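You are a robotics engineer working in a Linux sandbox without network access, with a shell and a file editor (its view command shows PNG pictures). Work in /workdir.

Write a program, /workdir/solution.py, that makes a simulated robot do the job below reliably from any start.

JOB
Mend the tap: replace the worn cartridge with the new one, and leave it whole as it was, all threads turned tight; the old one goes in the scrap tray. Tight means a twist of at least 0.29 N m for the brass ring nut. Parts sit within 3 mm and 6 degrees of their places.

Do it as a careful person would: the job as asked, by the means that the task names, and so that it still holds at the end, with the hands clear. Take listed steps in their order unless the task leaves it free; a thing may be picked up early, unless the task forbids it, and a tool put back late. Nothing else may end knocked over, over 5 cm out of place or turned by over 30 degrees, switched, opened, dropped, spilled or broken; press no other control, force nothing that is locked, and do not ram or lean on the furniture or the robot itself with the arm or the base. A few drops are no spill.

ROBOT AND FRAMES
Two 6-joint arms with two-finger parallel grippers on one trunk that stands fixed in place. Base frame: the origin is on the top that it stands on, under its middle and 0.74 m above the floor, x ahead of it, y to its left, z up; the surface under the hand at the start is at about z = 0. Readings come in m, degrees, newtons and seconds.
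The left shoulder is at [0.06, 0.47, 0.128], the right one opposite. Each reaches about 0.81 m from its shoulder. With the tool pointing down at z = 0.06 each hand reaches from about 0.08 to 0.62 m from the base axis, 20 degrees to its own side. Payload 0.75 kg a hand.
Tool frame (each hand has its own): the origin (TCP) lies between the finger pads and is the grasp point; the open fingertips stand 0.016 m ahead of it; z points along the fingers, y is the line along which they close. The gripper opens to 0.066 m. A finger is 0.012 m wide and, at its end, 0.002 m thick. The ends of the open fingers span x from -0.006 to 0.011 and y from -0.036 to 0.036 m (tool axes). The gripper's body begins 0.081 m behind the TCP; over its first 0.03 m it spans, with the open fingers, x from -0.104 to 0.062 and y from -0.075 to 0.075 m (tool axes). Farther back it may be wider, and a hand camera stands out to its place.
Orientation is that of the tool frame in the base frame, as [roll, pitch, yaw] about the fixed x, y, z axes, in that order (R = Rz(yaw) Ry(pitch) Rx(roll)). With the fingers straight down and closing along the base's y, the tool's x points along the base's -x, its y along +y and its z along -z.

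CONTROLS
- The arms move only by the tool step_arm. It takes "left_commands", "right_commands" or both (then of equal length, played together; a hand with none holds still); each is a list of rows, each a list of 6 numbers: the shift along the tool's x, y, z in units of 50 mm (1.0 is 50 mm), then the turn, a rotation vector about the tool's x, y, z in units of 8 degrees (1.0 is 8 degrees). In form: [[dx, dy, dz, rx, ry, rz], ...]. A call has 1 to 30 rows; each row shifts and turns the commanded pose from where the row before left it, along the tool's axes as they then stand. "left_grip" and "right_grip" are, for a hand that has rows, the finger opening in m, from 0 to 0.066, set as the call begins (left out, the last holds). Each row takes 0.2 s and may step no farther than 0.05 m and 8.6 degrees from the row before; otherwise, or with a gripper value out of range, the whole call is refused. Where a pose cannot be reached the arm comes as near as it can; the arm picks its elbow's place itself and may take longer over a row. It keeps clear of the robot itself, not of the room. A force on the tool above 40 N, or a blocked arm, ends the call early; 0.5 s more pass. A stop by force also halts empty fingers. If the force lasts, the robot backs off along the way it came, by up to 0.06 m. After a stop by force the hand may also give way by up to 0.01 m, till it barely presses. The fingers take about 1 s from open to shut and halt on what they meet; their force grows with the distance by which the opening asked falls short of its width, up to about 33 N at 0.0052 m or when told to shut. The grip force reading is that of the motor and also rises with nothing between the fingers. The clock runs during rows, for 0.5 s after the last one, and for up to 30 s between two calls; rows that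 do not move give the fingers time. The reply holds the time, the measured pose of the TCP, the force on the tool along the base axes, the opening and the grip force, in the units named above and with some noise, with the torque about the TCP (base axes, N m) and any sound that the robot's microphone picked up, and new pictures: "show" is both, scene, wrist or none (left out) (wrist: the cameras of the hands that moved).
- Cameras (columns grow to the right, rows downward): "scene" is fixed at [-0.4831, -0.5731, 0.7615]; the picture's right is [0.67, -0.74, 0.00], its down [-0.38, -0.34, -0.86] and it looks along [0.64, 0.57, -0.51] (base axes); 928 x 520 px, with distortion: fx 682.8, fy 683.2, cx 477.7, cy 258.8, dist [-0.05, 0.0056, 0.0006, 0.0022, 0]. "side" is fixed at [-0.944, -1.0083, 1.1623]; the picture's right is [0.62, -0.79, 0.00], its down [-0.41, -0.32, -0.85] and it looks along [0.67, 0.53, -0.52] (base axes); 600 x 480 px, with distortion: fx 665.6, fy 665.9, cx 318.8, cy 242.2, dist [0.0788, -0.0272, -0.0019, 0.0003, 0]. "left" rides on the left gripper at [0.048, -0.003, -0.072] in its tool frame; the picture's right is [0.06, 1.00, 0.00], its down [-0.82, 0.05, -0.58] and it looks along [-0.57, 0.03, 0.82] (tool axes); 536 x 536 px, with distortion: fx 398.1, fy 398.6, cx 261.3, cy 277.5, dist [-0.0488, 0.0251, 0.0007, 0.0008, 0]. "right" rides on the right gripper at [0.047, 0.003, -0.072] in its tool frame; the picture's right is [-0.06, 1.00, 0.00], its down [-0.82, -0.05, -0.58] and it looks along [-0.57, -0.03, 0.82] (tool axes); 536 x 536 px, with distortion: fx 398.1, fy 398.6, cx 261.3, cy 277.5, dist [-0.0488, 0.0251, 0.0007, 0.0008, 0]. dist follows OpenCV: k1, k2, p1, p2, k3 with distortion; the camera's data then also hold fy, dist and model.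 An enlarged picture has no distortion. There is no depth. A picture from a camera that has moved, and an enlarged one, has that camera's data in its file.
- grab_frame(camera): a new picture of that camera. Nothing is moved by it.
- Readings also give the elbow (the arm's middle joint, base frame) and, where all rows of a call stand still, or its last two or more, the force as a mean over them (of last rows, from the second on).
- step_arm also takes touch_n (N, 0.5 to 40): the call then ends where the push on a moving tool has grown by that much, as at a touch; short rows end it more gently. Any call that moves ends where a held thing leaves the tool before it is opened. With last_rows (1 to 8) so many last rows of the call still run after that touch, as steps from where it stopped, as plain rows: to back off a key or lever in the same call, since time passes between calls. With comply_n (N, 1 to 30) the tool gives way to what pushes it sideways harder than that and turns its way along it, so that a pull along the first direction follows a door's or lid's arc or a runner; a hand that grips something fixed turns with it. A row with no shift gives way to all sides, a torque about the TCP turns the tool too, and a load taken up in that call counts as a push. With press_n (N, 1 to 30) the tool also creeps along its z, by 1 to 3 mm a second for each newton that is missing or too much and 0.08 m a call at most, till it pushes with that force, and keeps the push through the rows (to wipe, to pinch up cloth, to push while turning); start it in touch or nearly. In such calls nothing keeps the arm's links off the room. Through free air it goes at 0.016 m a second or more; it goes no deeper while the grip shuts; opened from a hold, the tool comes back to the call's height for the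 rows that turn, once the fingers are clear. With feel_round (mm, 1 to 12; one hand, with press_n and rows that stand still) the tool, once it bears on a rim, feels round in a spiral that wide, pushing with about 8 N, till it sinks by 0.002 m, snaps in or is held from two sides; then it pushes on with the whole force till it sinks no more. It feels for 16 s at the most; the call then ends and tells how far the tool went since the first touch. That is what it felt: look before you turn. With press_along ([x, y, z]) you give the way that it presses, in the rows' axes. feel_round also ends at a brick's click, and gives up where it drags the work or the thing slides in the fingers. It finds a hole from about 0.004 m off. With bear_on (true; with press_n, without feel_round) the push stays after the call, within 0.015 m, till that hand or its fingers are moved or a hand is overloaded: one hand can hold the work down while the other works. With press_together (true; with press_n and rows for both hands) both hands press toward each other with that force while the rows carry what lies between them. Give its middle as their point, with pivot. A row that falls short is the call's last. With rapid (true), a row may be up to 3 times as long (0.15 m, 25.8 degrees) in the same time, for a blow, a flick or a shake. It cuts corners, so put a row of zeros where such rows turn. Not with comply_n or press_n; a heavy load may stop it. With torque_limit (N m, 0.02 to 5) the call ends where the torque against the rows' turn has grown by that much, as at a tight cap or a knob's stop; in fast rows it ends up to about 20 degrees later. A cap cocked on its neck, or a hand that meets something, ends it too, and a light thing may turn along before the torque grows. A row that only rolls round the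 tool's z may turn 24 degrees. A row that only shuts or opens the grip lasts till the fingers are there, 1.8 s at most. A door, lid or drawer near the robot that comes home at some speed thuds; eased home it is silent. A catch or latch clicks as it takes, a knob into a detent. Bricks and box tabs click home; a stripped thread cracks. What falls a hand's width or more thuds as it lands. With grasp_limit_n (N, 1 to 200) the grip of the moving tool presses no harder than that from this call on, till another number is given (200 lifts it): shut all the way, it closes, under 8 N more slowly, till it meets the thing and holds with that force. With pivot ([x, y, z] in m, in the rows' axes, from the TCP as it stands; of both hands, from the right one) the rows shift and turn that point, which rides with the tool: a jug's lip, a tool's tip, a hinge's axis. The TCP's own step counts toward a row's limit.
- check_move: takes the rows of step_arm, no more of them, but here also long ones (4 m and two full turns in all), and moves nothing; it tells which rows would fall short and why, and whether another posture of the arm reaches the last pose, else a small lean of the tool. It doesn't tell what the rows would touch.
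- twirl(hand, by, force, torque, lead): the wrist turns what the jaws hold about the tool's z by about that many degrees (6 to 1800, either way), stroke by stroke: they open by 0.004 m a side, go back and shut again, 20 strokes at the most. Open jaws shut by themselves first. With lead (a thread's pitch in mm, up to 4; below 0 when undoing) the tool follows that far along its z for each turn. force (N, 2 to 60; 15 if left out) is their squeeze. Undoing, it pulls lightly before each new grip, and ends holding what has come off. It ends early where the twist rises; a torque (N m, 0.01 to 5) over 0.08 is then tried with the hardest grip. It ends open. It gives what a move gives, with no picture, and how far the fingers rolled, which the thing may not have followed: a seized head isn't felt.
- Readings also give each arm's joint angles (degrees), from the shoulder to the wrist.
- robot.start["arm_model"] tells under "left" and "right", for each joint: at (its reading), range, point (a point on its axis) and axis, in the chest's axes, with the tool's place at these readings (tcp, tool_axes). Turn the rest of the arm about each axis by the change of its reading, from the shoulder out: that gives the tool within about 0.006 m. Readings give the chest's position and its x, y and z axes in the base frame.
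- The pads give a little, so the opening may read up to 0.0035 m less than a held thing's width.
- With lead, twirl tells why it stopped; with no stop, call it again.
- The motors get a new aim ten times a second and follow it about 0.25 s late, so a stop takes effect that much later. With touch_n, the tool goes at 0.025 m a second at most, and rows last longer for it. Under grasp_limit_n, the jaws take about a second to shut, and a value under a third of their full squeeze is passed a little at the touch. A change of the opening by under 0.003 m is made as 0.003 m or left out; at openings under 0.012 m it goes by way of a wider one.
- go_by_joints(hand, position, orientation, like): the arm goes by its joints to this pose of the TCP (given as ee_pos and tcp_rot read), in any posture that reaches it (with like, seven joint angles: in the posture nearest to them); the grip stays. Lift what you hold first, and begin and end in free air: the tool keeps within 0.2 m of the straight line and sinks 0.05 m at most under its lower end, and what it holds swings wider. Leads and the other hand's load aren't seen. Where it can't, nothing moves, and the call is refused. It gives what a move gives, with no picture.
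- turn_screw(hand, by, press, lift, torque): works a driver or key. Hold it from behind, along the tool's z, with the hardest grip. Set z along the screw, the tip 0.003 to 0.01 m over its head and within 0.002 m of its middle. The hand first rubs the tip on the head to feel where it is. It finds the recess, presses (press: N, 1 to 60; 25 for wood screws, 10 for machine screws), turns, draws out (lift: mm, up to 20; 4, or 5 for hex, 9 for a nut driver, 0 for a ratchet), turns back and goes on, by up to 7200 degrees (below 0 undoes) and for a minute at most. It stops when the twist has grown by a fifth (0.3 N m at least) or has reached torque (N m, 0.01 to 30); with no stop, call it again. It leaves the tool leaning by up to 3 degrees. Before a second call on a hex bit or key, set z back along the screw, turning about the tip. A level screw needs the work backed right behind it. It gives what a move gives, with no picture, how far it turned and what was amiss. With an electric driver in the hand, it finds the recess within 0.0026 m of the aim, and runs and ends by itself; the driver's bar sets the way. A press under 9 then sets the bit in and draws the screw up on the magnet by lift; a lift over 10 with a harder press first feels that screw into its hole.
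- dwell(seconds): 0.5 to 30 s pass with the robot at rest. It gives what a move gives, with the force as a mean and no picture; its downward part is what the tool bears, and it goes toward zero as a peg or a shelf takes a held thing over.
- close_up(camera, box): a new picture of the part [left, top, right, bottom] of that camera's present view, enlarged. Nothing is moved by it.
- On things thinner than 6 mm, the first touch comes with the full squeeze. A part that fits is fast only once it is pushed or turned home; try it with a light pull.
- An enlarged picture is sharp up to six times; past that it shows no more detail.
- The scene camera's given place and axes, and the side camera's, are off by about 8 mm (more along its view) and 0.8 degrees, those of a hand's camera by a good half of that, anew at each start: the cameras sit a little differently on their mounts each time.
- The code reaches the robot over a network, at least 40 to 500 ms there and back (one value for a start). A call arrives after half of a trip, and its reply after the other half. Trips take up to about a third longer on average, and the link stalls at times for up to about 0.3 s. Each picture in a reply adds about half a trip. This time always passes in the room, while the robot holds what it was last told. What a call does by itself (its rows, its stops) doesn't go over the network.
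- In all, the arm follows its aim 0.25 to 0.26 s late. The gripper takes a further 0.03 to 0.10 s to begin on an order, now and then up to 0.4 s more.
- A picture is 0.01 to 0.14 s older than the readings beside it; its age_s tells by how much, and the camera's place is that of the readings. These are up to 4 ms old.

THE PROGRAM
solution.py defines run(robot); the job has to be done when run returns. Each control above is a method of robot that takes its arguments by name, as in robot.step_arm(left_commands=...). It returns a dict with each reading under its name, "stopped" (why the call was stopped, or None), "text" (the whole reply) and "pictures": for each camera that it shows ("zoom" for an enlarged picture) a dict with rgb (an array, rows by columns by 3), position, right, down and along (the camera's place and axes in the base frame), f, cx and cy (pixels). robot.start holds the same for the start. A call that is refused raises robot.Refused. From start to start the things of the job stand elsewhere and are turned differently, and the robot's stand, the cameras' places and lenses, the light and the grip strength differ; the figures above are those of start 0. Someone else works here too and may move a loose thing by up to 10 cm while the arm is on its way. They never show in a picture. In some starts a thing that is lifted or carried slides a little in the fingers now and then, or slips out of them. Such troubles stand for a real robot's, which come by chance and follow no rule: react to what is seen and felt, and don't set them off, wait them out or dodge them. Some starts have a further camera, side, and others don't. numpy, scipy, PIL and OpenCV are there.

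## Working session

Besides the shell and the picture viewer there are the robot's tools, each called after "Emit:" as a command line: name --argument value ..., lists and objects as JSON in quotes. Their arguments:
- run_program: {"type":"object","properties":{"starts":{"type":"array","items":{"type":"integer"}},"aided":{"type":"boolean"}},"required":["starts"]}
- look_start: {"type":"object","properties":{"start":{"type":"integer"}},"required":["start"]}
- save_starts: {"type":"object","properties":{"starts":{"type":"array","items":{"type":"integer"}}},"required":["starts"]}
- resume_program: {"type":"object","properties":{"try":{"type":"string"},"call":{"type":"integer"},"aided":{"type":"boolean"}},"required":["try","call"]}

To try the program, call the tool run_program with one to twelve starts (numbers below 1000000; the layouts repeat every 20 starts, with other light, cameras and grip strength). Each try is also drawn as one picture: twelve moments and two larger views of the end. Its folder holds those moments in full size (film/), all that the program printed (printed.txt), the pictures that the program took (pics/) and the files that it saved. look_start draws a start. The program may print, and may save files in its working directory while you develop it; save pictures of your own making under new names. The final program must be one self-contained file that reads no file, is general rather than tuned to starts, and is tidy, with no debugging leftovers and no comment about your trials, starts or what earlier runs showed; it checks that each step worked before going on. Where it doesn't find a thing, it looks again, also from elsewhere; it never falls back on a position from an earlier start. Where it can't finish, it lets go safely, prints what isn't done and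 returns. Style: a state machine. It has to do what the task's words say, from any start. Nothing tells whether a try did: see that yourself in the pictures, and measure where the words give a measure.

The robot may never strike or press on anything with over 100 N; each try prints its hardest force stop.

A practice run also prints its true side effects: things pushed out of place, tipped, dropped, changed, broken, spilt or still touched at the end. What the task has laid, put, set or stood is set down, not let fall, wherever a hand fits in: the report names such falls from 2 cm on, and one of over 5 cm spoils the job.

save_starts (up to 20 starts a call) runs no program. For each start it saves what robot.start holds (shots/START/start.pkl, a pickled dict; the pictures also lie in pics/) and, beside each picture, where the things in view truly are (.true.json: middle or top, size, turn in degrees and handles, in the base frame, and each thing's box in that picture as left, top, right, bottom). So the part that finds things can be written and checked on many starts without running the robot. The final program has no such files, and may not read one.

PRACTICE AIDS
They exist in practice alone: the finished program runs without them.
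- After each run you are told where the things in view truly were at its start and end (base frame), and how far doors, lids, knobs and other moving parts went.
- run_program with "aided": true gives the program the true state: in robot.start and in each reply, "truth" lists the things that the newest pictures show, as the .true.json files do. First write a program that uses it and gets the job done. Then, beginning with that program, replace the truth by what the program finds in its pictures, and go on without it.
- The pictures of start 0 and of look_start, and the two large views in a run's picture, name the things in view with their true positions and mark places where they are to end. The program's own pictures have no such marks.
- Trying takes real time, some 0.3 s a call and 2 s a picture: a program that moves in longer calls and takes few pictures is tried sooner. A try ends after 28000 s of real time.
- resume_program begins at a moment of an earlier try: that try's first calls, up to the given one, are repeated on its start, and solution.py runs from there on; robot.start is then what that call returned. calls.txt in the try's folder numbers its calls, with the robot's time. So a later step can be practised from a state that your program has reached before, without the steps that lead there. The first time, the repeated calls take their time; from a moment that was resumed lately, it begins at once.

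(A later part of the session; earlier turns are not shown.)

View /tmp/a.png

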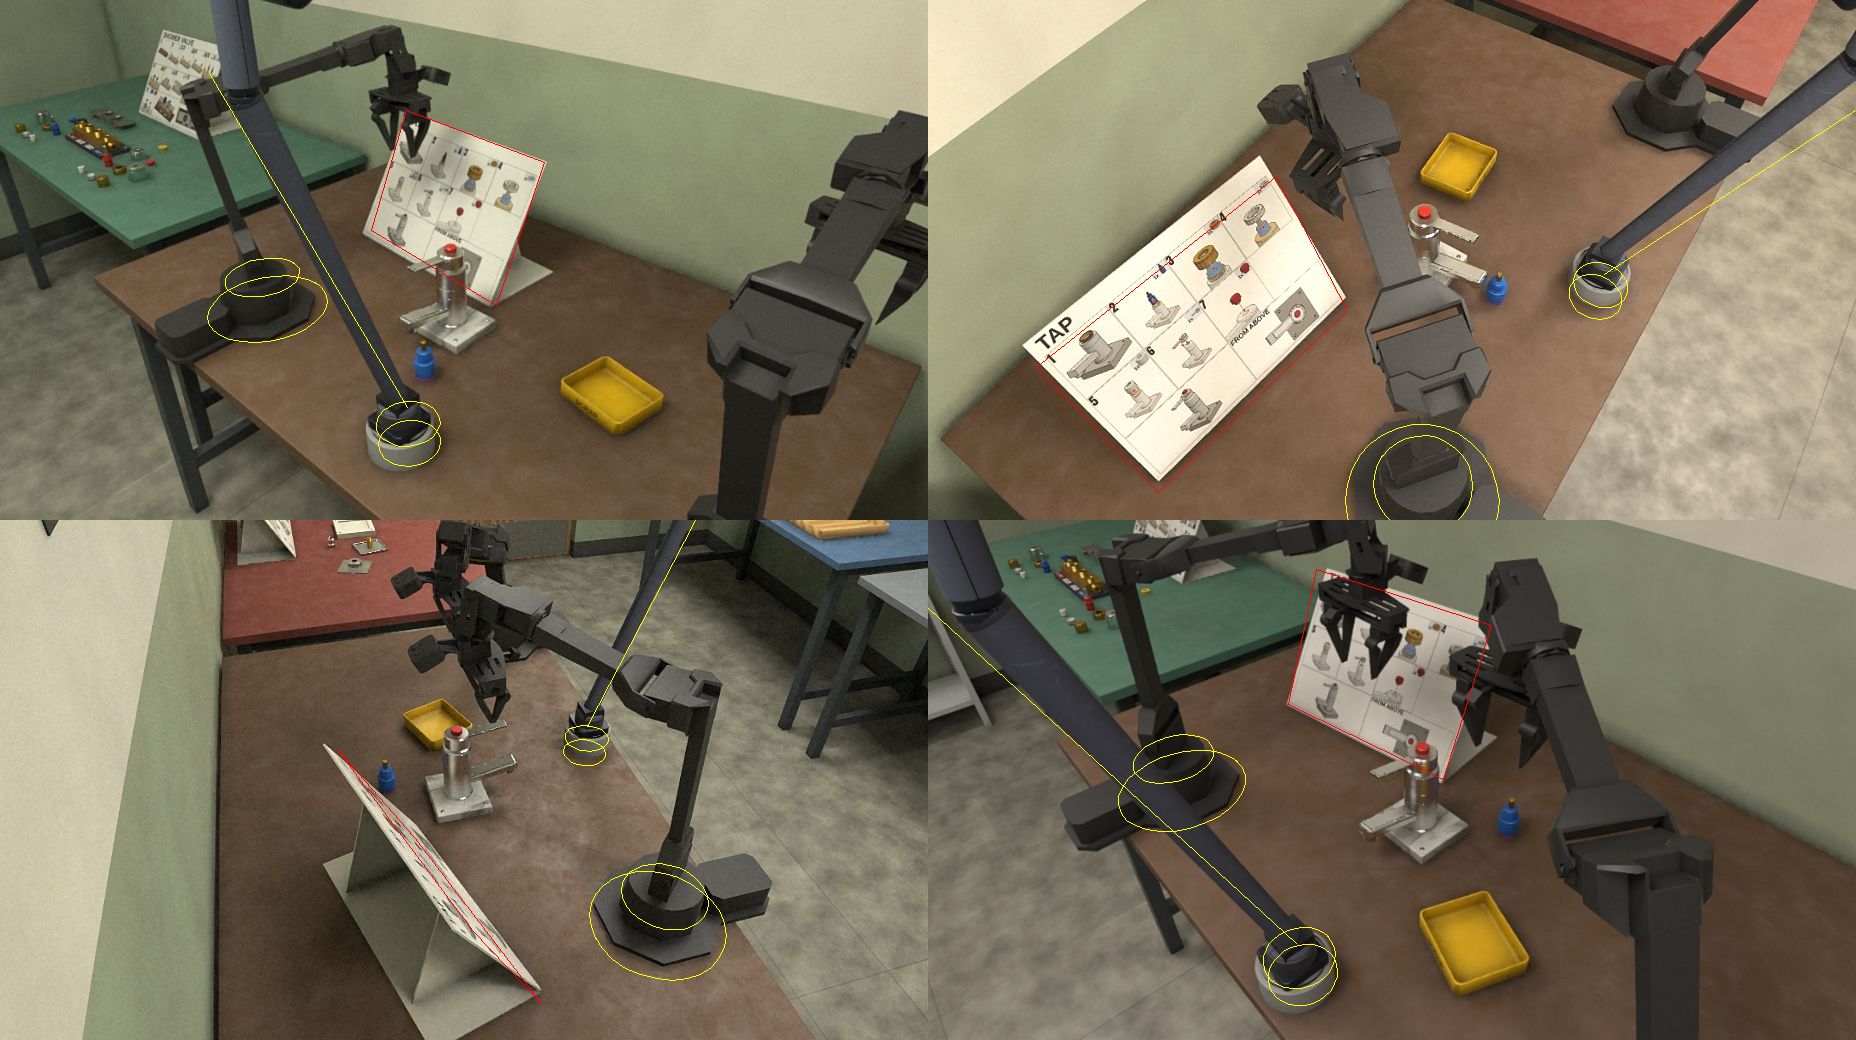

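```bash
cd /workdir/dev && ls -la && cat mk.sh && cat m1_geo.py m2_arm.py
```

```text
total 196
drwxr-xr-x 2 agent agent 4096 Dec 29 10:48 .
drwxr-xr-x 7 agent agent 4096 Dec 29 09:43 ..
-rw-r--r-- 1 agent agent 1520 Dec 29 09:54 a3.py
-rw-r--r-- 1 agent agent 1038 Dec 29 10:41 chk.py
-rw-r--r-- 1 agent agent  648 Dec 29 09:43 e1.py
-rw-r--r-- 1 agent agent 1000 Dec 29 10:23 e10.py
-rw-r--r-- 1 agent agent  624 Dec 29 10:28 e11.py
-rw-r--r-- 1 agent agent 1539 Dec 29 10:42 e12.py
-rw-r--r-- 1 agent agent  774 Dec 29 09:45 e2.py
-rw-r--r-- 1 agent agent 1596 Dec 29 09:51 e3.py
-rw-r--r-- 1 agent agent  946 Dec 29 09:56 e4.py
-rw-r--r-- 1 agent agent  540 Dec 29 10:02 e5.py
-rw-r--r-- 1 agent agent  433 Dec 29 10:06 e6.py
-rw-r--r-- 1 agent agent  638 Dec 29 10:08 e7.py
-rw-r--r-- 1 agent agent  422 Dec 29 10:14 e8.py
-rw-r--r-- 1 agent agent  280 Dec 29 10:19 e9.py
-rw-r--r-- 1 agent agent 3573 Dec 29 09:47 f1.py
-rw-r--r-- 1 agent agent 3090 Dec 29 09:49 f2.py
-rw-r--r-- 1 agent agent 1724 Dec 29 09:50 f3.py
-rw-r--r-- 1 agent agent 3099 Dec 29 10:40 fitparts.py
-rw-r--r-- 1 agent agent 3482 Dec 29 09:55 g1.py
-rw-r--r-- 1 agent agent 2348 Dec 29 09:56 g2.py
-rw-r--r-- 1 agent agent  808 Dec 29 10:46 hand.py
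-rw-r--r-- 1 agent agent 1316 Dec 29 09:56 k0.py
-rw-r--r-- 1 agent agent 2316 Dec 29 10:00 m1_geo.py
-rw-r--r-- 1 agent agent 8917 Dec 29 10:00 m2_arm.py
-rw-r--r-- 1 agent agent 2914 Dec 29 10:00 m3_cam.py
-rw-r--r-- 1 agent agent 9949 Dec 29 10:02 m4_fit.py
-rw-r--r-- 1 agent agent 3306 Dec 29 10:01 m5_cal.py
-rw-r--r-- 1 agent agent 2934 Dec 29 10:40 m6_shapes.py
-rw-r--r-- 1 agent agent 2449 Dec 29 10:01 m6_tap.py
-rwxr-xr-x 1 agent agent   55 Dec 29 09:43 mk.sh
-rw-r--r-- 1 agent agent  642 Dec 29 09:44 mont.py
-rw-r--r-- 1 agent agent 2114 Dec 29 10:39 scan.py
-rw-r--r-- 1 agent agent 2352 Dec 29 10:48 scan2.py
-rw-r--r-- 1 agent agent  547 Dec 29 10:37 sheet.py
-rw-r--r-- 1 agent agent 1372 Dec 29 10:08 st8.py
-rw-r--r-- 1 agent agent  780 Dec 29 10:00 t1.py
-rw-r--r-- 1 agent agent  713 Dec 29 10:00 t2.py
-rw-r--r-- 1 agent agent 1469 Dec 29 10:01 t3.py
-rw-r--r-- 1 agent agent  862 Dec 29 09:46 tl.py
-rw-r--r-- 1 agent agent 2853 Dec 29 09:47 v0.py
-rw-r--r-- 1 agent agent 5963 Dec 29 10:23 xl2.py
-rw-r--r-- 1 agent agent 2306 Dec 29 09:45 xlib.py
#!/bin/bash
cd /workdir/dev; cat "$@" > ../solution.py
import cv2
import numpy as np
from scipy.optimize import least_squares
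from scipy.spatial.transform import Rotation

DEG = np.pi / 180
UP = np.array([0.0, 0.0, 1.0])


class Trouble(Exception):
    """A step did not work and could not be put right."""


# ---------------------------------------------------------------- poses

def unit(v):
    return v / (np.linalg.norm(v, axis=-1, keepdims=True) + 1e-15)


def norm(v):
    return float(np.linalg.norm(v))


def turn(rotvec):
    return Rotation.from_rotvec(rotvec).as_matrix()


def turn_of(matrix):
    return Rotation.from_matrix(matrix).as_rotvec()


def wrap(angle):
    return (angle + np.pi) % (2 * np.pi) - np.pi


def frame(position=(0, 0, 0), axes=None):
    pose = np.eye(4)
    pose[:3, 3] = position
    if axes is not None:
        pose[:3, :3] = axes
    return pose


def inverse(pose):
    return frame(-pose[:3, :3].T @ pose[:3, 3], pose[:3, :3].T)


def apply(pose, points):
    return np.asarray(points) @ pose[:3, :3].T + pose[:3, 3]


def nudge(step):
    """The pose of a shift step[:3] and a rotation vector step[3:]."""
    return frame(step[:3], turn(step[3:]))


def step_of(pose):
    return np.r_[pose[:3, 3], turn_of(pose[:3, :3])]


def raised(pose, height):
    return frame(UP * height) @ pose


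def upright(position, yaw=0.0):
    return frame(position, turn(UP * yaw))


def yaw_of(pose):
    return np.arctan2(pose[1, 0], pose[0, 0])


def hand_down(position, heading, lean=0.0):
    """Tool pose with the camera looking toward `heading`, the fingers leaning that way by `lean`."""
    return frame(position, turn(UP * heading) @ turn([0, np.pi - lean, 0]))


def heading_of(tool):
    return np.arctan2(-tool[0, 1], tool[1, 1])


def toward(heading):
    return np.array([np.cos(heading), np.sin(heading), 0.0])


def lean_of(pose):
    return np.arccos(min(1.0, abs(pose[2, 2])))


def between(start, end, share):
    swing = turn_of(end[:3, :3] @ start[:3, :3].T)
    return frame(start[:3, 3] + share * (end[:3, 3] - start[:3, 3]), turn(swing * share) @ start[:3, :3])


def rigid(matrix):
    left, _, right = np.linalg.svd(matrix)
    return left @ right


def jacobian(function, point, steps):
    base = function(point)
    return np.array([(function(point + step) - base) / norm(step) for step in np.diag(steps)]).T


# ---------------------------------------------------------------- arms

JOINTS = [0, 1, 3, 4, 5, 6]
STICTION = np.array([0.10, 0.58, 0.38, 0.15, 0.22, 0.12]) * DEG   # half width of each joint's dead band
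STIFFNESS = np.array([400.0, 230.0, 200.0, 100.0, 100.0, 20.0])   # N m / rad
LINK_MASSES = (0.8, 0.65, 0.7)
OPEN = 0.066
STILL = [0.0] * 6

# Spread of what is calibrated per arm: six joint offsets and three joint compliances.
ARM_SPREAD = np.r_[np.array([1, 2, 3, 3, 3, 7]) * DEG, np.array([0.3, 0.6, 1.5]) * DEG]


class Chain:
    """Kinematics of one arm."""

    def __init__(self, start, hand):
        model = start["arm_model"][hand]
        chest = frame(start["chest position"], rigid(np.array(start["chest axes"]).T))
        self.home = np.array(model["at"])[JOINTS] * DEG
        self.limits = np.array(model["range"])[JOINTS] * DEG
        self.points = apply(chest, np.array(model["point"])[JOINTS])
        self.axes = unit(np.array(model["axis"])[JOINTS] @ chest[:3, :3].T)
        self.tool = chest @ frame(model["tcp"], rigid(np.array(model["tool_axes"]).T))
        self.shoulder = self.points[1]
        self.hand_length = norm(self.tool[:3, 3] - self.points[4])
        self.span = norm(self.points[2] - self.points[1]) + norm(self.points[4] - self.points[2])

    def links(self, q):
        pose, points, axes = np.eye(4), [], []
        for point, axis, swing in zip(self.points, self.axes, turn(self.axes * (q - self.home)[:, None])):
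            points.append(apply(pose, point))
            axes.append(pose[:3, :3] @ axis)
            pose = pose @ frame(point - swing @ point, swing)
        return pose @ self.tool, np.array(points), np.array(axes)

    def pose(self, q):
        return self.links(q)[0]

    def rates(self, q):
        pose, points, axes = self.links(q)
        return np.r_[np.cross(axes, pose[:3, 3] - points).T, axes.T]

    def joints(self, target, q):
        for _ in range(30):
            pose = self.pose(q)
            miss = np.r_[target[:3, 3] - pose[:3, 3], turn_of(target[:3, :3] @ pose[:3, :3].T)]
            if norm(miss) < 1e-5:
                break
            rates = self.rates(q)
            step = np.linalg.solve(rates.T @ rates + 1e-5 * np.eye(6), rates.T @ miss)
            q = q + step / max(1.0, norm(step) / 0.4)
        return q

    def weight(self, q):
        """Gravity's torque on each joint."""
        pose, points, axes = self.links(q)
        middles = (0.3 * points[1] + 0.7 * points[2], (points[2] + points[4]) / 2, (points[4] + pose[:3, 3]) / 2)
        torque = np.zeros(6)
        for last, mass, middle in zip((1, 2, 4), LINK_MASSES, middles):
            share = (axes * np.cross(middle - points, -9.81 * mass * UP)).sum(1)
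            torque[:last + 1] += share[:last + 1]
        return torque

    def stretch(self, tool):
        """How far the wrist would be from the shoulder, as a share of the arm's length."""
        return norm(tool[:3, 3] - self.hand_length * tool[:3, 2] - self.shoulder) / self.span

    def heading(self, point):
        return np.arctan2(point[1] - self.shoulder[1], point[0] - self.shoulder[0])


class Arm:
    """One arm, driven in the true frame: its readings are corrected by the calibration."""

    def __init__(self, robot, hand):
        self.robot, self.hand = robot, hand
        self.chain = Chain(robot.start, hand)
        self.errors = np.zeros(len(ARM_SPREAD))
        self.local = np.eye(4)
        self.mount = None
        self.q = self.chain.home
        self.read(robot.start)
        self.aim = self.q.copy()
        self.droop = np.zeros(6)

    def read(self, reply):
        self.reply = reply
        angles = np.array(reply[self.hand + "_tcp_rot"]) * DEG
        self.reading = frame(reply[self.hand + "_ee_pos"], Rotation.from_euler("xyz", angles).as_matrix())
        self.q = self.chain.joints(self.reading, np.array(reply[self.hand + "_joint angles"])[JOINTS] * DEG)
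        self.width = reply[self.hand + "_width"]
        self.force = np.array(reply.get(self.hand + "_mean force", reply[self.hand + "_ft_force"]))
        return reply

    @staticmethod
    def bend(errors, weight):
        return errors[:6] + np.r_[0, errors[6], errors[7], 0, errors[8], 0] * weight

    def pose_at(self, q):
        return self.local @ self.chain.pose(q + self.bend(self.errors, self.chain.weight(q)))

    @property
    def pose(self):
        return self.pose_at(self.q)

    def joints_for(self, target, near):
        bend = self.bend(self.errors, self.chain.weight(near))
        true = self.chain.joints(inverse(self.local) @ target, near + bend)
        for _ in range(2):
            bend = self.bend(self.errors, self.chain.weight(true - bend))
        return true - bend

    def neutral(self, q):
        """The aim at which no joint at q strains against its friction."""
        return q - self.chain.weight(q) * np.array([0, 0.18, 0.17, 0, 0, 0]) * DEG + self.droop

    def send(self, aims, grip=None, hold=0, **options):
        """Play joint aims as rows; returns why the call was stopped, if it was."""
        rows, last = [], self.chain.pose(self.aim)
        for aim in aims:
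            goal = self.chain.pose(aim)
            step = step_of(inverse(last) @ goal)
            count = int(max(norm(step[:3]) / 0.048, norm(step[3:]) / (8.4 * DEG))) + 1
            poses = [between(last, goal, i / count) for i in range(count + 1)]
            rows += [(step_of(inverse(a) @ b) / np.repeat([0.05, 8 * DEG], 3)).tolist()
                     for a, b in zip(poses, poses[1:])]
            last = goal
        rows += [STILL] * hold
        if grip is not None:
            options[self.hand + "_grip"] = float(grip)
        for first in range(0, len(rows), 30):
            options[self.hand + "_commands"] = rows[first:first + 30]
            stopped = self.read(self.robot.step_arm(**options))["stopped"]
            if stopped:
                self.forget_aim()
                return stopped
        if len(aims):
            self.aim = aims[-1]
        return None

    def forget_aim(self):
        self.droop = np.zeros(6)
        self.aim = self.neutral(self.q)

    def path(self, targets, stride):
        """Joint angles along straight lines from the present pose through the targets."""
        last, path = self.pose, [self.q]
        for target in targets:
            swing = wrap(heading_of(target) - self.chain.heading(target[:3, 3])) \
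                - wrap(heading_of(last) - self.chain.heading(last[:3, 3])) \
                + wrap(self.chain.heading(target[:3, 3]) - self.chain.heading(last[:3, 3]))
            level = frame(target[:3, 3], turn(-UP * swing) @ target[:3, :3])
            gap = step_of(inverse(last) @ level)
            count = int(max(norm(gap[:3]) / stride, (norm(gap[3:]) + abs(swing)) / (7.5 * DEG))) + 1
            for share in np.arange(1, count + 1) / count:
                pose = between(last, level, share)
                path.append(self.joints_for(frame(pose[:3, 3], turn(UP * swing * share) @ pose[:3, :3]), path[-1]))
            last = target

    def follow(self, path, hold=1, learn=True, **options):
        """Drive along a joint path, leading each joint by its dead band."""
        aims, side = [], np.zeros(6)
        for before, q in zip(path, path[1:]):
            side = np.clip(side + (q - before) / (0.12 * DEG), -1, 1)
            aims.append(self.neutral(q) + side * STICTION)
        stopped = self.send(aims, hold=hold, **options)
        if learn and not stopped:
            lag = self.aim - self.neutral(self.q)
            moved = (abs(self.q - path[0]) > 0.15 * DEG) & (abs(side) > 0.9)
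            self.droop += np.where(moved, 0.6 * (lag - side * STICTION), lag - np.clip(lag, -STICTION, STICTION))
        return stopped

    def move(self, *targets, stride=0.025, **options):
        return self.follow(self.path(targets, stride), **options)

    def miss(self, target, reach=0.0):
        """Sideways, vertical and angular distance to a target, of the point `reach` ahead of the TCP."""
        pose = self.pose
        gap = apply(pose, UP * reach) - apply(target, UP * reach)
        return norm(gap[:2]), abs(gap[2]), norm(turn_of(target[:3, :3] @ pose[:3, :3].T))

    def settle(self, target, within=0.0005, reach=0.0, tries=8):
        """Correct until the tool is at the target; says whether it got there."""
        for _ in range(tries):
            side, height, angle = self.miss(target, reach)
            if side < within and height < 2 * within + 0.0003 and angle < 0.4 * DEG + 10 * within:
                return True
            if self.move(target, stride=0.01):
                return False
        return self.miss(target, reach)[0] < 2 * within

    def relax(self):
        self.send([self.neutral(self.q)])

    def grip(self, opening, **options):
        self.send([], grip=opening, hold=5, **options)
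```

```bash
cd /workdir/dev && cat m3_cam.py m4_fit.py
```

```text
# ---------------------------------------------------------------- pictures

class View:
    """A picture and the pose of its camera (x right, y down, z along)."""

    def __init__(self, picture):
        axes = rigid(np.array([picture["right"], picture["down"], picture["along"]], float).T)
        self.pose = frame(picture["position"], axes)
        self.focal = np.array([picture["f"], picture.get("fy", picture["f"])], float)
        self.centre = np.array([picture["cx"], picture["cy"]], float)
        self.dist = np.array(picture.get("dist", np.zeros(5)), float)
        self.rgb = np.asarray(picture["rgb"]).astype(np.float32)
        self.size = np.array(self.rgb.shape[1::-1])
        self.hidden = np.zeros(self.rgb.shape[:2], np.float32)

    def project(self, points):
        """Pixels of points given in the camera's own frame."""
        flat = points[..., :2] / np.maximum(points[..., 2:], 1e-3)
        x, y = flat[..., 0], flat[..., 1]
        k1, k2, p1, p2, k3 = self.dist
        r2 = np.minimum(x * x + y * y, 2.0)
        bulge = 1 + r2 * (k1 + r2 * (k2 + r2 * k3))
        bent = [x * bulge + 2 * p1 * x * y + p2 * (r2 + 2 * x * x), y * bulge + p1 * (r2 + 2 * y * y) + 2 * p2 * x * y]
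        return np.stack(bent, -1) * self.focal + self.centre

    def pixels(self, points):
        return self.project(apply(inverse(self.pose), points))

    def rays(self, pixels):
        matrix = np.array([[self.focal[0], 0, self.centre[0]], [0, self.focal[1], self.centre[1]], [0, 0, 1]])
        flat = cv2.undistortPoints(np.array(pixels, float).reshape(-1, 1, 2), matrix, self.dist).reshape(-1, 2)
        return unit(np.c_[flat, np.ones(len(flat))] @ self.pose[:3, :3].T)

    def on_level(self, pixels, height):
        rays, eye = self.rays(pixels), self.pose[:3, 3]
        return eye + rays * (height - eye[2]) / np.minimum(rays[:, 2:], -1e-3)

    def sample(self, image, pixels):
        grid = pixels.reshape(-1, pixels.shape[-2], 2).astype(np.float32)
        values = np.concatenate([cv2.remap(image, part[..., 0], part[..., 1], cv2.INTER_LINEAR,
                                           borderMode=cv2.BORDER_REPLICATE)
                                 for part in np.array_split(grid, len(grid) // 30000 + 1)])
        return values.reshape(pixels.shape[:-1] + image.shape[2:])

    def shows(self, pixels, margin=3):
        inside = ((pixels > margin) & (pixels < self.size - 1 - margin)).all(-1)
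        return inside & (self.sample(self.hidden, pixels) < 0.5)

    def across(self, pixels, normals, reach):
        """Colours along each normal in half-pixel steps, smoothed along the edge."""
        steps = np.arange(-reach, reach + 0.01, 0.5)
        lines = pixels[:, None] + steps[None, :, None] * normals[:, None]
        along = normals[:, None, ::-1] * [1, -1]
        return steps, sum(self.sample(self.rgb, lines + k * along) for k in (-1.5, -0.5, 0.5, 1.5)) / 4


# ---------------------------------------------------------------- outlines

# How an edge shows: the colour weights that fall from inside to outside; ANY is any change of colour.
PALE, RED, BLUE, BRASS, DARK, ANY = range(6)
CONTRAST = np.array([[0, 0, 1], [1, -1, 0], [-0.7, 0, 0.7], [0.5, 0.3, -0.8], [-1, 0, 0], [0, 0, 0]])


class Edges:
    """Points on a model's edges, their outward normals and how each shows."""

    def __init__(self, points, normals, kinds):
        self.points, self.normals = points, normals
        self.kinds = np.broadcast_to(kinds, len(points))

    def __add__(self, other):
        return Edges(np.r_[self.points, other.points], np.r_[self.normals, other.normals],
                     np.r_[self.kinds, other.kinds])

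    def only(self, keep):
        return Edges(self.points[keep], self.normals[keep], self.kinds[keep])

    def moved(self, pose):
        return Edges(apply(pose, self.points), self.normals @ pose[:3, :3].T, self.kinds)


NO_EDGES = Edges(np.zeros((0, 3)), np.zeros((0, 3)), ANY)


def line_edges(eye, start, end, outward, count, kind, rounding=0.0):
    start, end = np.array(start, float), np.array(end, float)
    normal = unit(np.cross(end - start, eye - start))
    normal *= np.sign(normal @ outward)
    points = start + np.linspace(0, 1, count)[:, None] * (end - start) + rounding * normal
    return Edges(points, np.tile(normal, (count, 1)), kind)


def circle_edges(eye, radius, height, kind, count=48):
    angles = np.arange(count) * 2 * np.pi / count
    outward = np.c_[np.cos(angles), np.sin(angles), 0 * angles]
    points = outward * radius + UP * height
    normals = unit(np.cross(np.cross(UP, outward), eye - points))
    return Edges(points, normals * np.sign((normals * outward).sum(1))[:, None], kind)


def flank_edges(eye, radius, bottom, top, kind, count=8):
    """The two straight outlines of an upright cylinder."""
    edges, distance = NO_EDGES, norm(eye[:2])
    if distance > 1.2 * radius:
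        for side in (-1, 1):
            outward = toward(np.arctan2(eye[1], eye[0]) + side * np.arccos(radius / distance))
            edges += line_edges(eye, outward * radius + UP * bottom, outward * radius + UP * top, outward, count, kind)
    return edges


def behind_cylinder(points, eye, radius, bottom, top):
    ray = eye - points
    a = (ray[:, :2] ** 2).sum(1) + 1e-12
    b = (points[:, :2] * ray[:, :2]).sum(1)
    room = b * b - a * ((points[:, :2] ** 2).sum(1) - radius ** 2)
    root = np.sqrt(np.maximum(room, 0))
    ends = (np.array([[bottom], [top]]) - points[:, 2]) / (ray[:, 2] + 1e-12)
    first = np.maximum(np.maximum((-b - root) / a, ends.min(0)), 0)
    last = np.minimum(np.minimum((-b + root) / a, ends.max(0)), 1)
    return (room > 0) & (last > first)


def behind_box(points, eye, low, high):
    ends = (np.array([low, high])[:, None] - points) / (eye - points + 1e-12)
    return np.minimum(ends.max(0).min(1), 1) > np.maximum(ends.min(0).max(1), 0)


def edge_strength(view, edges, reach):
    """For edges in the camera's frame: pixels, picture normals, offsets along these and the strength at each."""
    pixels = view.project(edges.points)
    normals = unit(view.project(edges.points + 1e-4 * edges.normals) - pixels)
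    steps, colours = view.across(pixels, normals, reach + 1)
    change = colours[:, :-2] - colours[:, 2:]
    strength = np.where((edges.kinds == ANY)[:, None], np.linalg.norm(change, axis=2) / 1.7,
                        np.einsum("nsc,nc->ns", change, CONTRAST[edges.kinds]))
    return pixels, normals, steps[1:-1], strength / (colours[:, 1:-1].mean(2) + 40)


def nearest_edges(view, edges, reach):
    """Where each edge point is seen: the strongest step within reach, nearer ones preferred."""
    pixels, normals, steps, strength = edge_strength(view, edges, reach)
    middle = strength[:, 1:-1]
    peaks = (middle >= strength[:, :-2]) & (middle > strength[:, 2:])
    merit = np.where(peaks, np.minimum(middle, 0.25), 0) * np.exp(-(steps[1:-1] / reach) ** 2)
    best, rows = merit.argmax(1) + 1, np.arange(len(pixels))
    a, b, c = (strength[rows, best + k] for k in (-1, 0, 1))
    offsets = steps[best] + 0.25 * np.clip((a - c) / (a - 2 * b + c - 1e-9), -1, 1)
    weights = np.clip((b - 0.02) / 0.08, 0, 1) * (merit.max(1) > 0)
    return pixels + offsets[:, None] * normals, normals, weights


class Fit:
    """A model's pose in a camera's frame, fitted to the picture's edges under a Gaussian prior.

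    `outline(eye)` gives the model's visible edges; `spread` is the prior's covariance for a nudge of `expected`.
    """

    NOISE = 0.6

    def __init__(self, view, outline, expected, spread, start=None, reaches=(6, 4, 2.5, 2)):
        whiten = np.linalg.cholesky(np.linalg.inv(spread)).T
        step = np.zeros(6) if start is None else step_of(inverse(expected) @ start)
        self.knowledge, self.share, self.count = np.zeros((6, 6)), 0.0, 0
        for reach in reaches:
            pose = expected @ nudge(step)
            edges = outline(inverse(pose)[:3, 3])
            if len(edges.points):
                edges = edges.only(view.shows(view.project(apply(pose, edges.points))))
            if len(edges.points) < 8:
                break
            seen, normals, weights = nearest_edges(view, edges.moved(pose), reach)

            def misses(trial):
                return ((view.project(apply(expected @ nudge(trial), edges.points)) - seen) * normals).sum(1)

            rates = jacobian(misses, step, [1e-5] * 6)
            for scale in (reach / 2, reach / 3, reach / 4, reach / 5):
                miss = misses(step)
                trust = weights / (1 + (miss / scale) ** 2) ** 2 / max(self.NOISE, scale) ** 2
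                self.knowledge = rates.T @ (rates * trust[:, None])
                step = step - np.linalg.solve(self.knowledge + whiten.T @ whiten,
                                              rates.T @ (miss * trust) + whiten.T @ whiten @ step)
            good = (abs(misses(step)) < 0.8) & (weights > 0.25)
            self.share, self.count = good.mean(), int(good.sum())
            self.edges, self.seen, self.good = edges, seen, good
        self.pose = expected @ nudge(step)
        self.surprise = norm(whiten @ step)
        self.spread = np.linalg.inv(self.knowledge + whiten.T @ whiten)


def sweep(view, edges, poses, gap):
    """How well the edges show at each of many poses in the camera's frame; `gap` is the blur in pixels."""
    blurred = cv2.GaussianBlur(view.rgb, (0, 0), gap / 2)
    points = np.einsum("kij,nj->kni", poses[:, :3, :3], edges.points) + poses[:, None, :3, 3]
    pixels = view.project(points)
    normals = unit(view.project(points + 1e-4 * np.einsum("kij,nj->kni", poses[:, :3, :3], edges.normals)) - pixels)
    inner, outer = view.sample(blurred, pixels - gap * normals), view.sample(blurred, pixels + gap * normals)
    strength = np.where(edges.kinds == ANY, np.linalg.norm(inner - outer, axis=2) / 1.7,
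                        np.einsum("knc,nc->kn", inner - outer, CONTRAST[edges.kinds]))
    strength = np.clip(strength / ((inner + outer).mean(2) / 2 + 40), -0.2, 0.3)
    return (strength * view.shows(pixels)).mean(1) / 0.3


def grid(*ranges):
    return np.stack(np.meshgrid(*ranges, indexing="ij"), -1).reshape(-1, len(ranges))


def nudges(steps):
    poses = np.tile(np.eye(4), (len(steps), 1, 1))
    poses[:, :3, 3], poses[:, :3, :3] = steps[:, :3], turn(steps[:, 3:])
    return poses


def spread_of(shift, angle):
    return np.diag(np.r_[np.broadcast_to(shift, 3), np.broadcast_to(angle, 3)] ** 2)


# ---------------------------------------------------------------- the fingers, in the tool frame

TIP = 0.016


def finger_lines(width):
    """One finger's three outlines as (start, end, outward); the other finger is its mirror image."""
    y = width / 2 - 0.0002
    back, flank = np.array([-0.0023, y, TIP]), np.array([0.00766, y + 0.0018, TIP])
    return ((back + 0.002 * np.array([-0.371, 0.1047, -1]), back + 0.04 * np.array([-0.371, 0.1047, -1]), [-0.3, -1, 0]),
            ([-0.0008, y, TIP], [0.0076, y + 0.0002, TIP + 0.0003], [0, -1, 0.3]),
            (flank + 0.001 * np.array([0.197, 0.4446, -1]), flank + 0.014 * np.array([0.197, 0.4446, -1]), [1, 0.3, 1]))


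def finger_outline(width):
    def outline(eye):
        edges = NO_EDGES
        for mirror in (np.array([1, -1, 1]), np.array([1, 1, 1])):
            for (start, end, outward), count in zip(finger_lines(width), (16, 8, 12)):
                edges += line_edges(eye, start * mirror, end * mirror, outward * mirror, count, DARK)
        return edges
    return outline


def hide_fingers(view, mount, width):
    for mirror in (np.array([1, -1, 1]), np.array([1, 1, 1])):
        (back, low, _), (tip, front, _), (flank, high, _) = finger_lines(width)
        corners = np.array([back + 1.6 * (low - back), [-0.0026, width / 2, TIP], [0.0094, width / 2, TIP],
                            [0.0094, width / 2 + 0.002, TIP], flank + 3 * (high - flank)])
        pixels = view.project(apply(inverse(mount), corners * mirror))
        far = [[pixels[-1, 0] + 400 * mirror[1], pixels[-1, 1]], [pixels[-1, 0] + 400 * mirror[1], 2000],
               [pixels[0, 0], 2000]]
        cv2.fillPoly(view.hidden, [np.round(np.r_[pixels, far]).astype(np.int32)], 1.0)
    view.hidden = cv2.dilate(view.hidden, np.ones((9, 9), np.uint8))


def find_mount(view, given, width):
    """The camera's true pose in the tool frame, from the fingers' outlines; None where they are not made out."""
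    outline, shifts = finger_outline(width), np.arange(-0.015, 0.0151, 0.001)
    expected = inverse(given)
    edges = outline(given[:3, 3])
    poses = expected @ nudges(grid(shifts, shifts, shifts, [0], [0], [0]))
    best = poses[sweep(view, edges.only(slice(0, None, 2)), poses, 4).argmax()]
    fit = Fit(view, outline, expected, spread_of(0.006, 0.3 * DEG), best)
    return inverse(fit.pose) if fit.share > 0.7 else None
```

```bash
cd /workdir/dev && cat m5_cal.py m6_tap.py m6_shapes.py
```

```text
# ---------------------------------------------------------------- calibration on the tap

def carry_over(pose):
    """The matrix that turns a nudge of frame A into the nudge of a frame that sits at `pose` in A."""
    back = inverse(pose)
    axes, cross = back[:3, :3], np.cross(np.eye(3), back[:3, 3])
    return np.block([[axes, cross @ axes], [np.zeros((3, 3)), axes]])


class Survey:
    """Joint errors, camera mounts and the tap's place, solved together from all sights of the tap."""

    SLACK = spread_of(0.0003, 0.08 * DEG)
    MOUNT_SPREAD = np.r_[[0.0003] * 3, [0.25 * DEG] * 3]
    SIZE = len(ARM_SPREAD) + 6

    def __init__(self, arms, place, yaw):
        self.arms, self.sights = list(arms), []
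        self.mounts = {}
        self.prior = np.r_[np.zeros(self.SIZE * len(self.arms)), place[0], place[1], yaw]
        self.scale = np.r_[np.tile(np.r_[ARM_SPREAD, self.MOUNT_SPREAD], len(self.arms)), 0.012, 0.012, 4 * DEG]
        self.values = self.prior.copy()
        self.spread = np.diag(self.scale ** 2)

    @property
    def tap(self):
        return self.tap_for(self.values)

    @staticmethod
    def tap_for(values):
        return upright([values[-3], values[-2], 0], values[-1])

    def share(self, arm, values):
        first = self.SIZE * self.arms.index(arm)
        return values[first:first + self.SIZE]

    def mount_for(self, arm, values):
        return nudge(self.share(arm, values)[-6:] * [1, 1, 1, 0, 0, 0] + np.r_[UP * TIP, 0, 0, 0]) \
            @ frame(axes=turn(self.share(arm, values)[-3:])) @ frame(-UP * TIP) @ self.mounts[arm]

    def seen_from(self, arm, q, weight, values):
        tool = arm.chain.pose(q + Arm.bend(self.share(arm, values), weight))
        return inverse(tool @ self.mount_for(arm, values)) @ self.tap_for(values)

    def slack(self, arm, seen):
        over = carry_over(arm.mount @ seen)
        return over @ self.SLACK @ over.T

    def expect(self, arm):
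        """Where the arm's camera should see the tap now, and the covariance of that."""
        weight = arm.chain.weight(arm.q)
        seen = self.seen_from(arm, arm.q, weight, self.values)
        rates = jacobian(lambda v: step_of(inverse(seen) @ self.seen_from(arm, arm.q, weight, v)),
                         self.values, self.scale * 1e-3)
        return seen, rates @ self.spread @ rates.T + self.slack(arm, seen)

    def add(self, arm, fit):
        doubt = np.linalg.inv(fit.knowledge + np.linalg.inv(spread_of(0.1, 1.0))) + self.slack(arm, fit.pose)
        self.sights.append((arm, arm.q, arm.chain.weight(arm.q), inverse(fit.pose),
                            np.linalg.cholesky(np.linalg.inv(doubt)).T))

        def misses(values):
            return np.concatenate([(values - self.prior) / self.scale] + [
                whiten @ step_of(back @ self.seen_from(who, q, weight, values))
                for who, q, weight, back, whiten in self.sights])

        solution = least_squares(misses, self.values, x_scale=self.scale, loss="soft_l1", f_scale=2.0, max_nfev=6)
        self.values = solution.x
        self.spread = np.linalg.inv(solution.jac.T @ solution.jac)
        for each in self.mounts:
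            each.errors, each.mount = self.share(each, self.values)[:-6], self.mount_for(each, self.values)
            each.local = np.eye(4)


PLATE = (0.055, 0.062, 0.018)


def plate_edges(eye):
    edges, rounding = NO_EDGES, 0.002
    for axis, side in ((0, 1), (0, -1), (1, 1), (1, -1)):
        outward, along = side * np.eye(3)[axis], np.eye(3)[1 - axis] * (PLATE[1 - axis] - 0.006)
        beyond = eye @ outward > PLATE[axis]
        middle = outward * (PLATE[axis] - rounding) + UP * (rounding if beyond else PLATE[2] - rounding)
        edges += line_edges(eye, middle - along, middle + along, outward, 28, PALE, rounding)
    return edges


def tap_outline(top=0.176, button=True):
    def outline(eye):
        edges = plate_edges(eye); P = edges.points
        hidden = behind_cylinder(P, eye, 0.031, 0.02, min(top, 0.14)) | behind_box(P, eye, (-0.128, -0.019, 0.04), (0, 0.019, 0.078))
        if top > 0.15:
            hidden |= behind_cylinder(P, eye, 0.026, 0.14, 0.168) | behind_box(P, eye, (-0.1, -0.015, 0.15), (0, 0.015, 0.177))
        edges = edges.only(~hidden)
        if button:
            rim = circle_edges(eye, 0.011, 0.1745, RED)
            edges += rim.only(((eye - rim.points)[:, :2] * rim.points[:, :2]).sum(1) < 5e-5)
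        return edges
    return outline


def red_blobs(view):
    r, g, b = cv2.GaussianBlur(view.rgb, (0, 0), 0.8).transpose(2, 0, 1)
    count, labels, stats, middles = cv2.connectedComponentsWithStats(((r - np.maximum(g, b)) / (r + 20) > 0.5).astype(np.uint8))
    return [(middles[i], stats[i, 4]) for i in range(1, count) if stats[i, 4] > 20]


def search_tap(view, expected, spread):
    """Coarse search about the red button."""
    top = apply(expected, UP * 0.173)
    middle, _ = min(red_blobs(view), key=lambda b: norm(b[0] - view.project(top)) / b[1] ** 0.5)
    ray = view.rays([middle])[0] @ view.pose[:3, :3]
    tilts = np.arange(-8, 8.1, 0.8) * DEG
    swings = nudges(grid([0], [0], [0], tilts, tilts, np.arange(-15, 16, 3) * DEG))
    best = (-1, None)
    for far in np.arange(-0.02, 0.021, 0.008):
        centre = frame(ray * (norm(top) + far), expected[:3, :3])
        poses = centre @ swings @ frame(-UP * 0.173)
        edges = tap_outline()(inverse(centre @ frame(-UP * 0.173))[:3, 3])
        score = sweep(view, edges.only(slice(0, None, 2)), poses, 3)
        if score.max() > best[0]: best = (score.max(), poses[score.argmax()])
    return best[1]


def hand_view(arm, picture):
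    view = View(picture)
    view.pose = arm.pose @ arm.mount
    hide_fingers(view, arm.mount, arm.width)
    return view


# ---------------------------------------------------------------- shapes (lengths in mm, from each part's foot)

class Turned:
    """A part that is round about its z axis.

    `solids` are the cylinders (radius, bottom, top) that hide things; `rims` are its circular outlines and
    `creases` the circles that also show against the part itself, both as (radius, height).
    """

    def __init__(self, colour, solids, rims, creases=()):
        self.colour = colour
        self.solids, self.rims, self.creases = (np.array(rows, float) / 1000 for rows in (solids, rims, creases))
        self.radius, self.height = self.solids[:, 0].max(), self.solids[:, 2].max()

    def hides(self, points, eye, margin=0.0):
        return np.any([behind_cylinder(points, eye, radius + margin, bottom - margin, top + margin)
                       for radius, bottom, top in self.solids], axis=0)

    def __call__(self, eye):
        outline = sum((circle_edges(eye, radius, height, self.colour) for radius, height in self.rims), NO_EDGES)
        if self.colour != ANY:
            outline = sum((flank_edges(eye, radius, bottom + 0.001, top - 0.001, self.colour, 6)
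                           for radius, bottom, top in self.solids[self.solids[:, 2] - self.solids[:, 1] > 0.012]), outline)
        beyond = outline.points + 0.0005 * outline.normals
        edges = outline.only(~self.hides(beyond + unit(beyond - eye), eye))
        edges = sum((circle_edges(eye, radius, height, ANY) for radius, height in self.creases), edges)
        return edges.only(~self.hides(edges.points, eye, -0.0004))


class Lever(Turned):
    """The hub, with a handle toward -x."""

    HANDLE = np.array([[-0.097, -0.012, 0.018], [-0.02, 0.012, 0.034]])

    def __call__(self, eye):
        edges = super().__call__(eye)
        edges = edges.only((edges.points[:, 0] > 0) | (abs(edges.points[:, 1]) < 0.013) & (edges.points[:, 0] > -0.012)
                           | (abs(edges.points[:, 1]) > 0.013))
        for side in (-1, 1):
            edges += line_edges(eye, [-0.03, side * HW, HZ0], [-0.093, side * HW, HZ1], [0, side, 0], 24, ANY)
        return edges

HW,HZ0,HZ1=0.0105,0.024,0.032
CARTRIDGE = [(17.5, 0, 36), (16.5, 36, 37), (12, 37, 56), (11, 56, 57), (4.8, 57, 75)]
SHAPES = {
    "button": Turned(RED, [(6.5, 0, 8), (10.8, 8, 15), (9.8, 15, 16)], [(10.8, 8.5), (10.8, 15)]),
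    "lever": Lever(ANY, [(23.8, 0, 24.5), (21, 24.5, 27)], [], [(21, 27), (23.6, 24.5), (8.2, 27)]),
    "dome": Turned(ANY, [(27.3, 0, 34), (25.4, 34, 36.6), (21.5, 36.6, 39)], [], [(21.5, 39), (25.5, 36.6), (12.7, 39)]),
    "ring": Turned(PALE, [(20.6, 0, 9)], [(20.6, 0.5), (20.6, 8.5)], [(13.5, 9)]),
    "nut": Turned(BRASS, [(24.2, 0, 20)], [(24.2, 0.5), (23.8, 19.5)], [(12.4, 20)]),
    "new": Turned(BLUE, CARTRIDGE, [(17.4, 6), (17.4, 36), (11.8, 56)], [(4.8,74)]),
    "old": Turned(ANY, CARTRIDGE, [(17.4, 1), (17.4, 36), (11.8, 56)], [(4.8,74)]),
}
```

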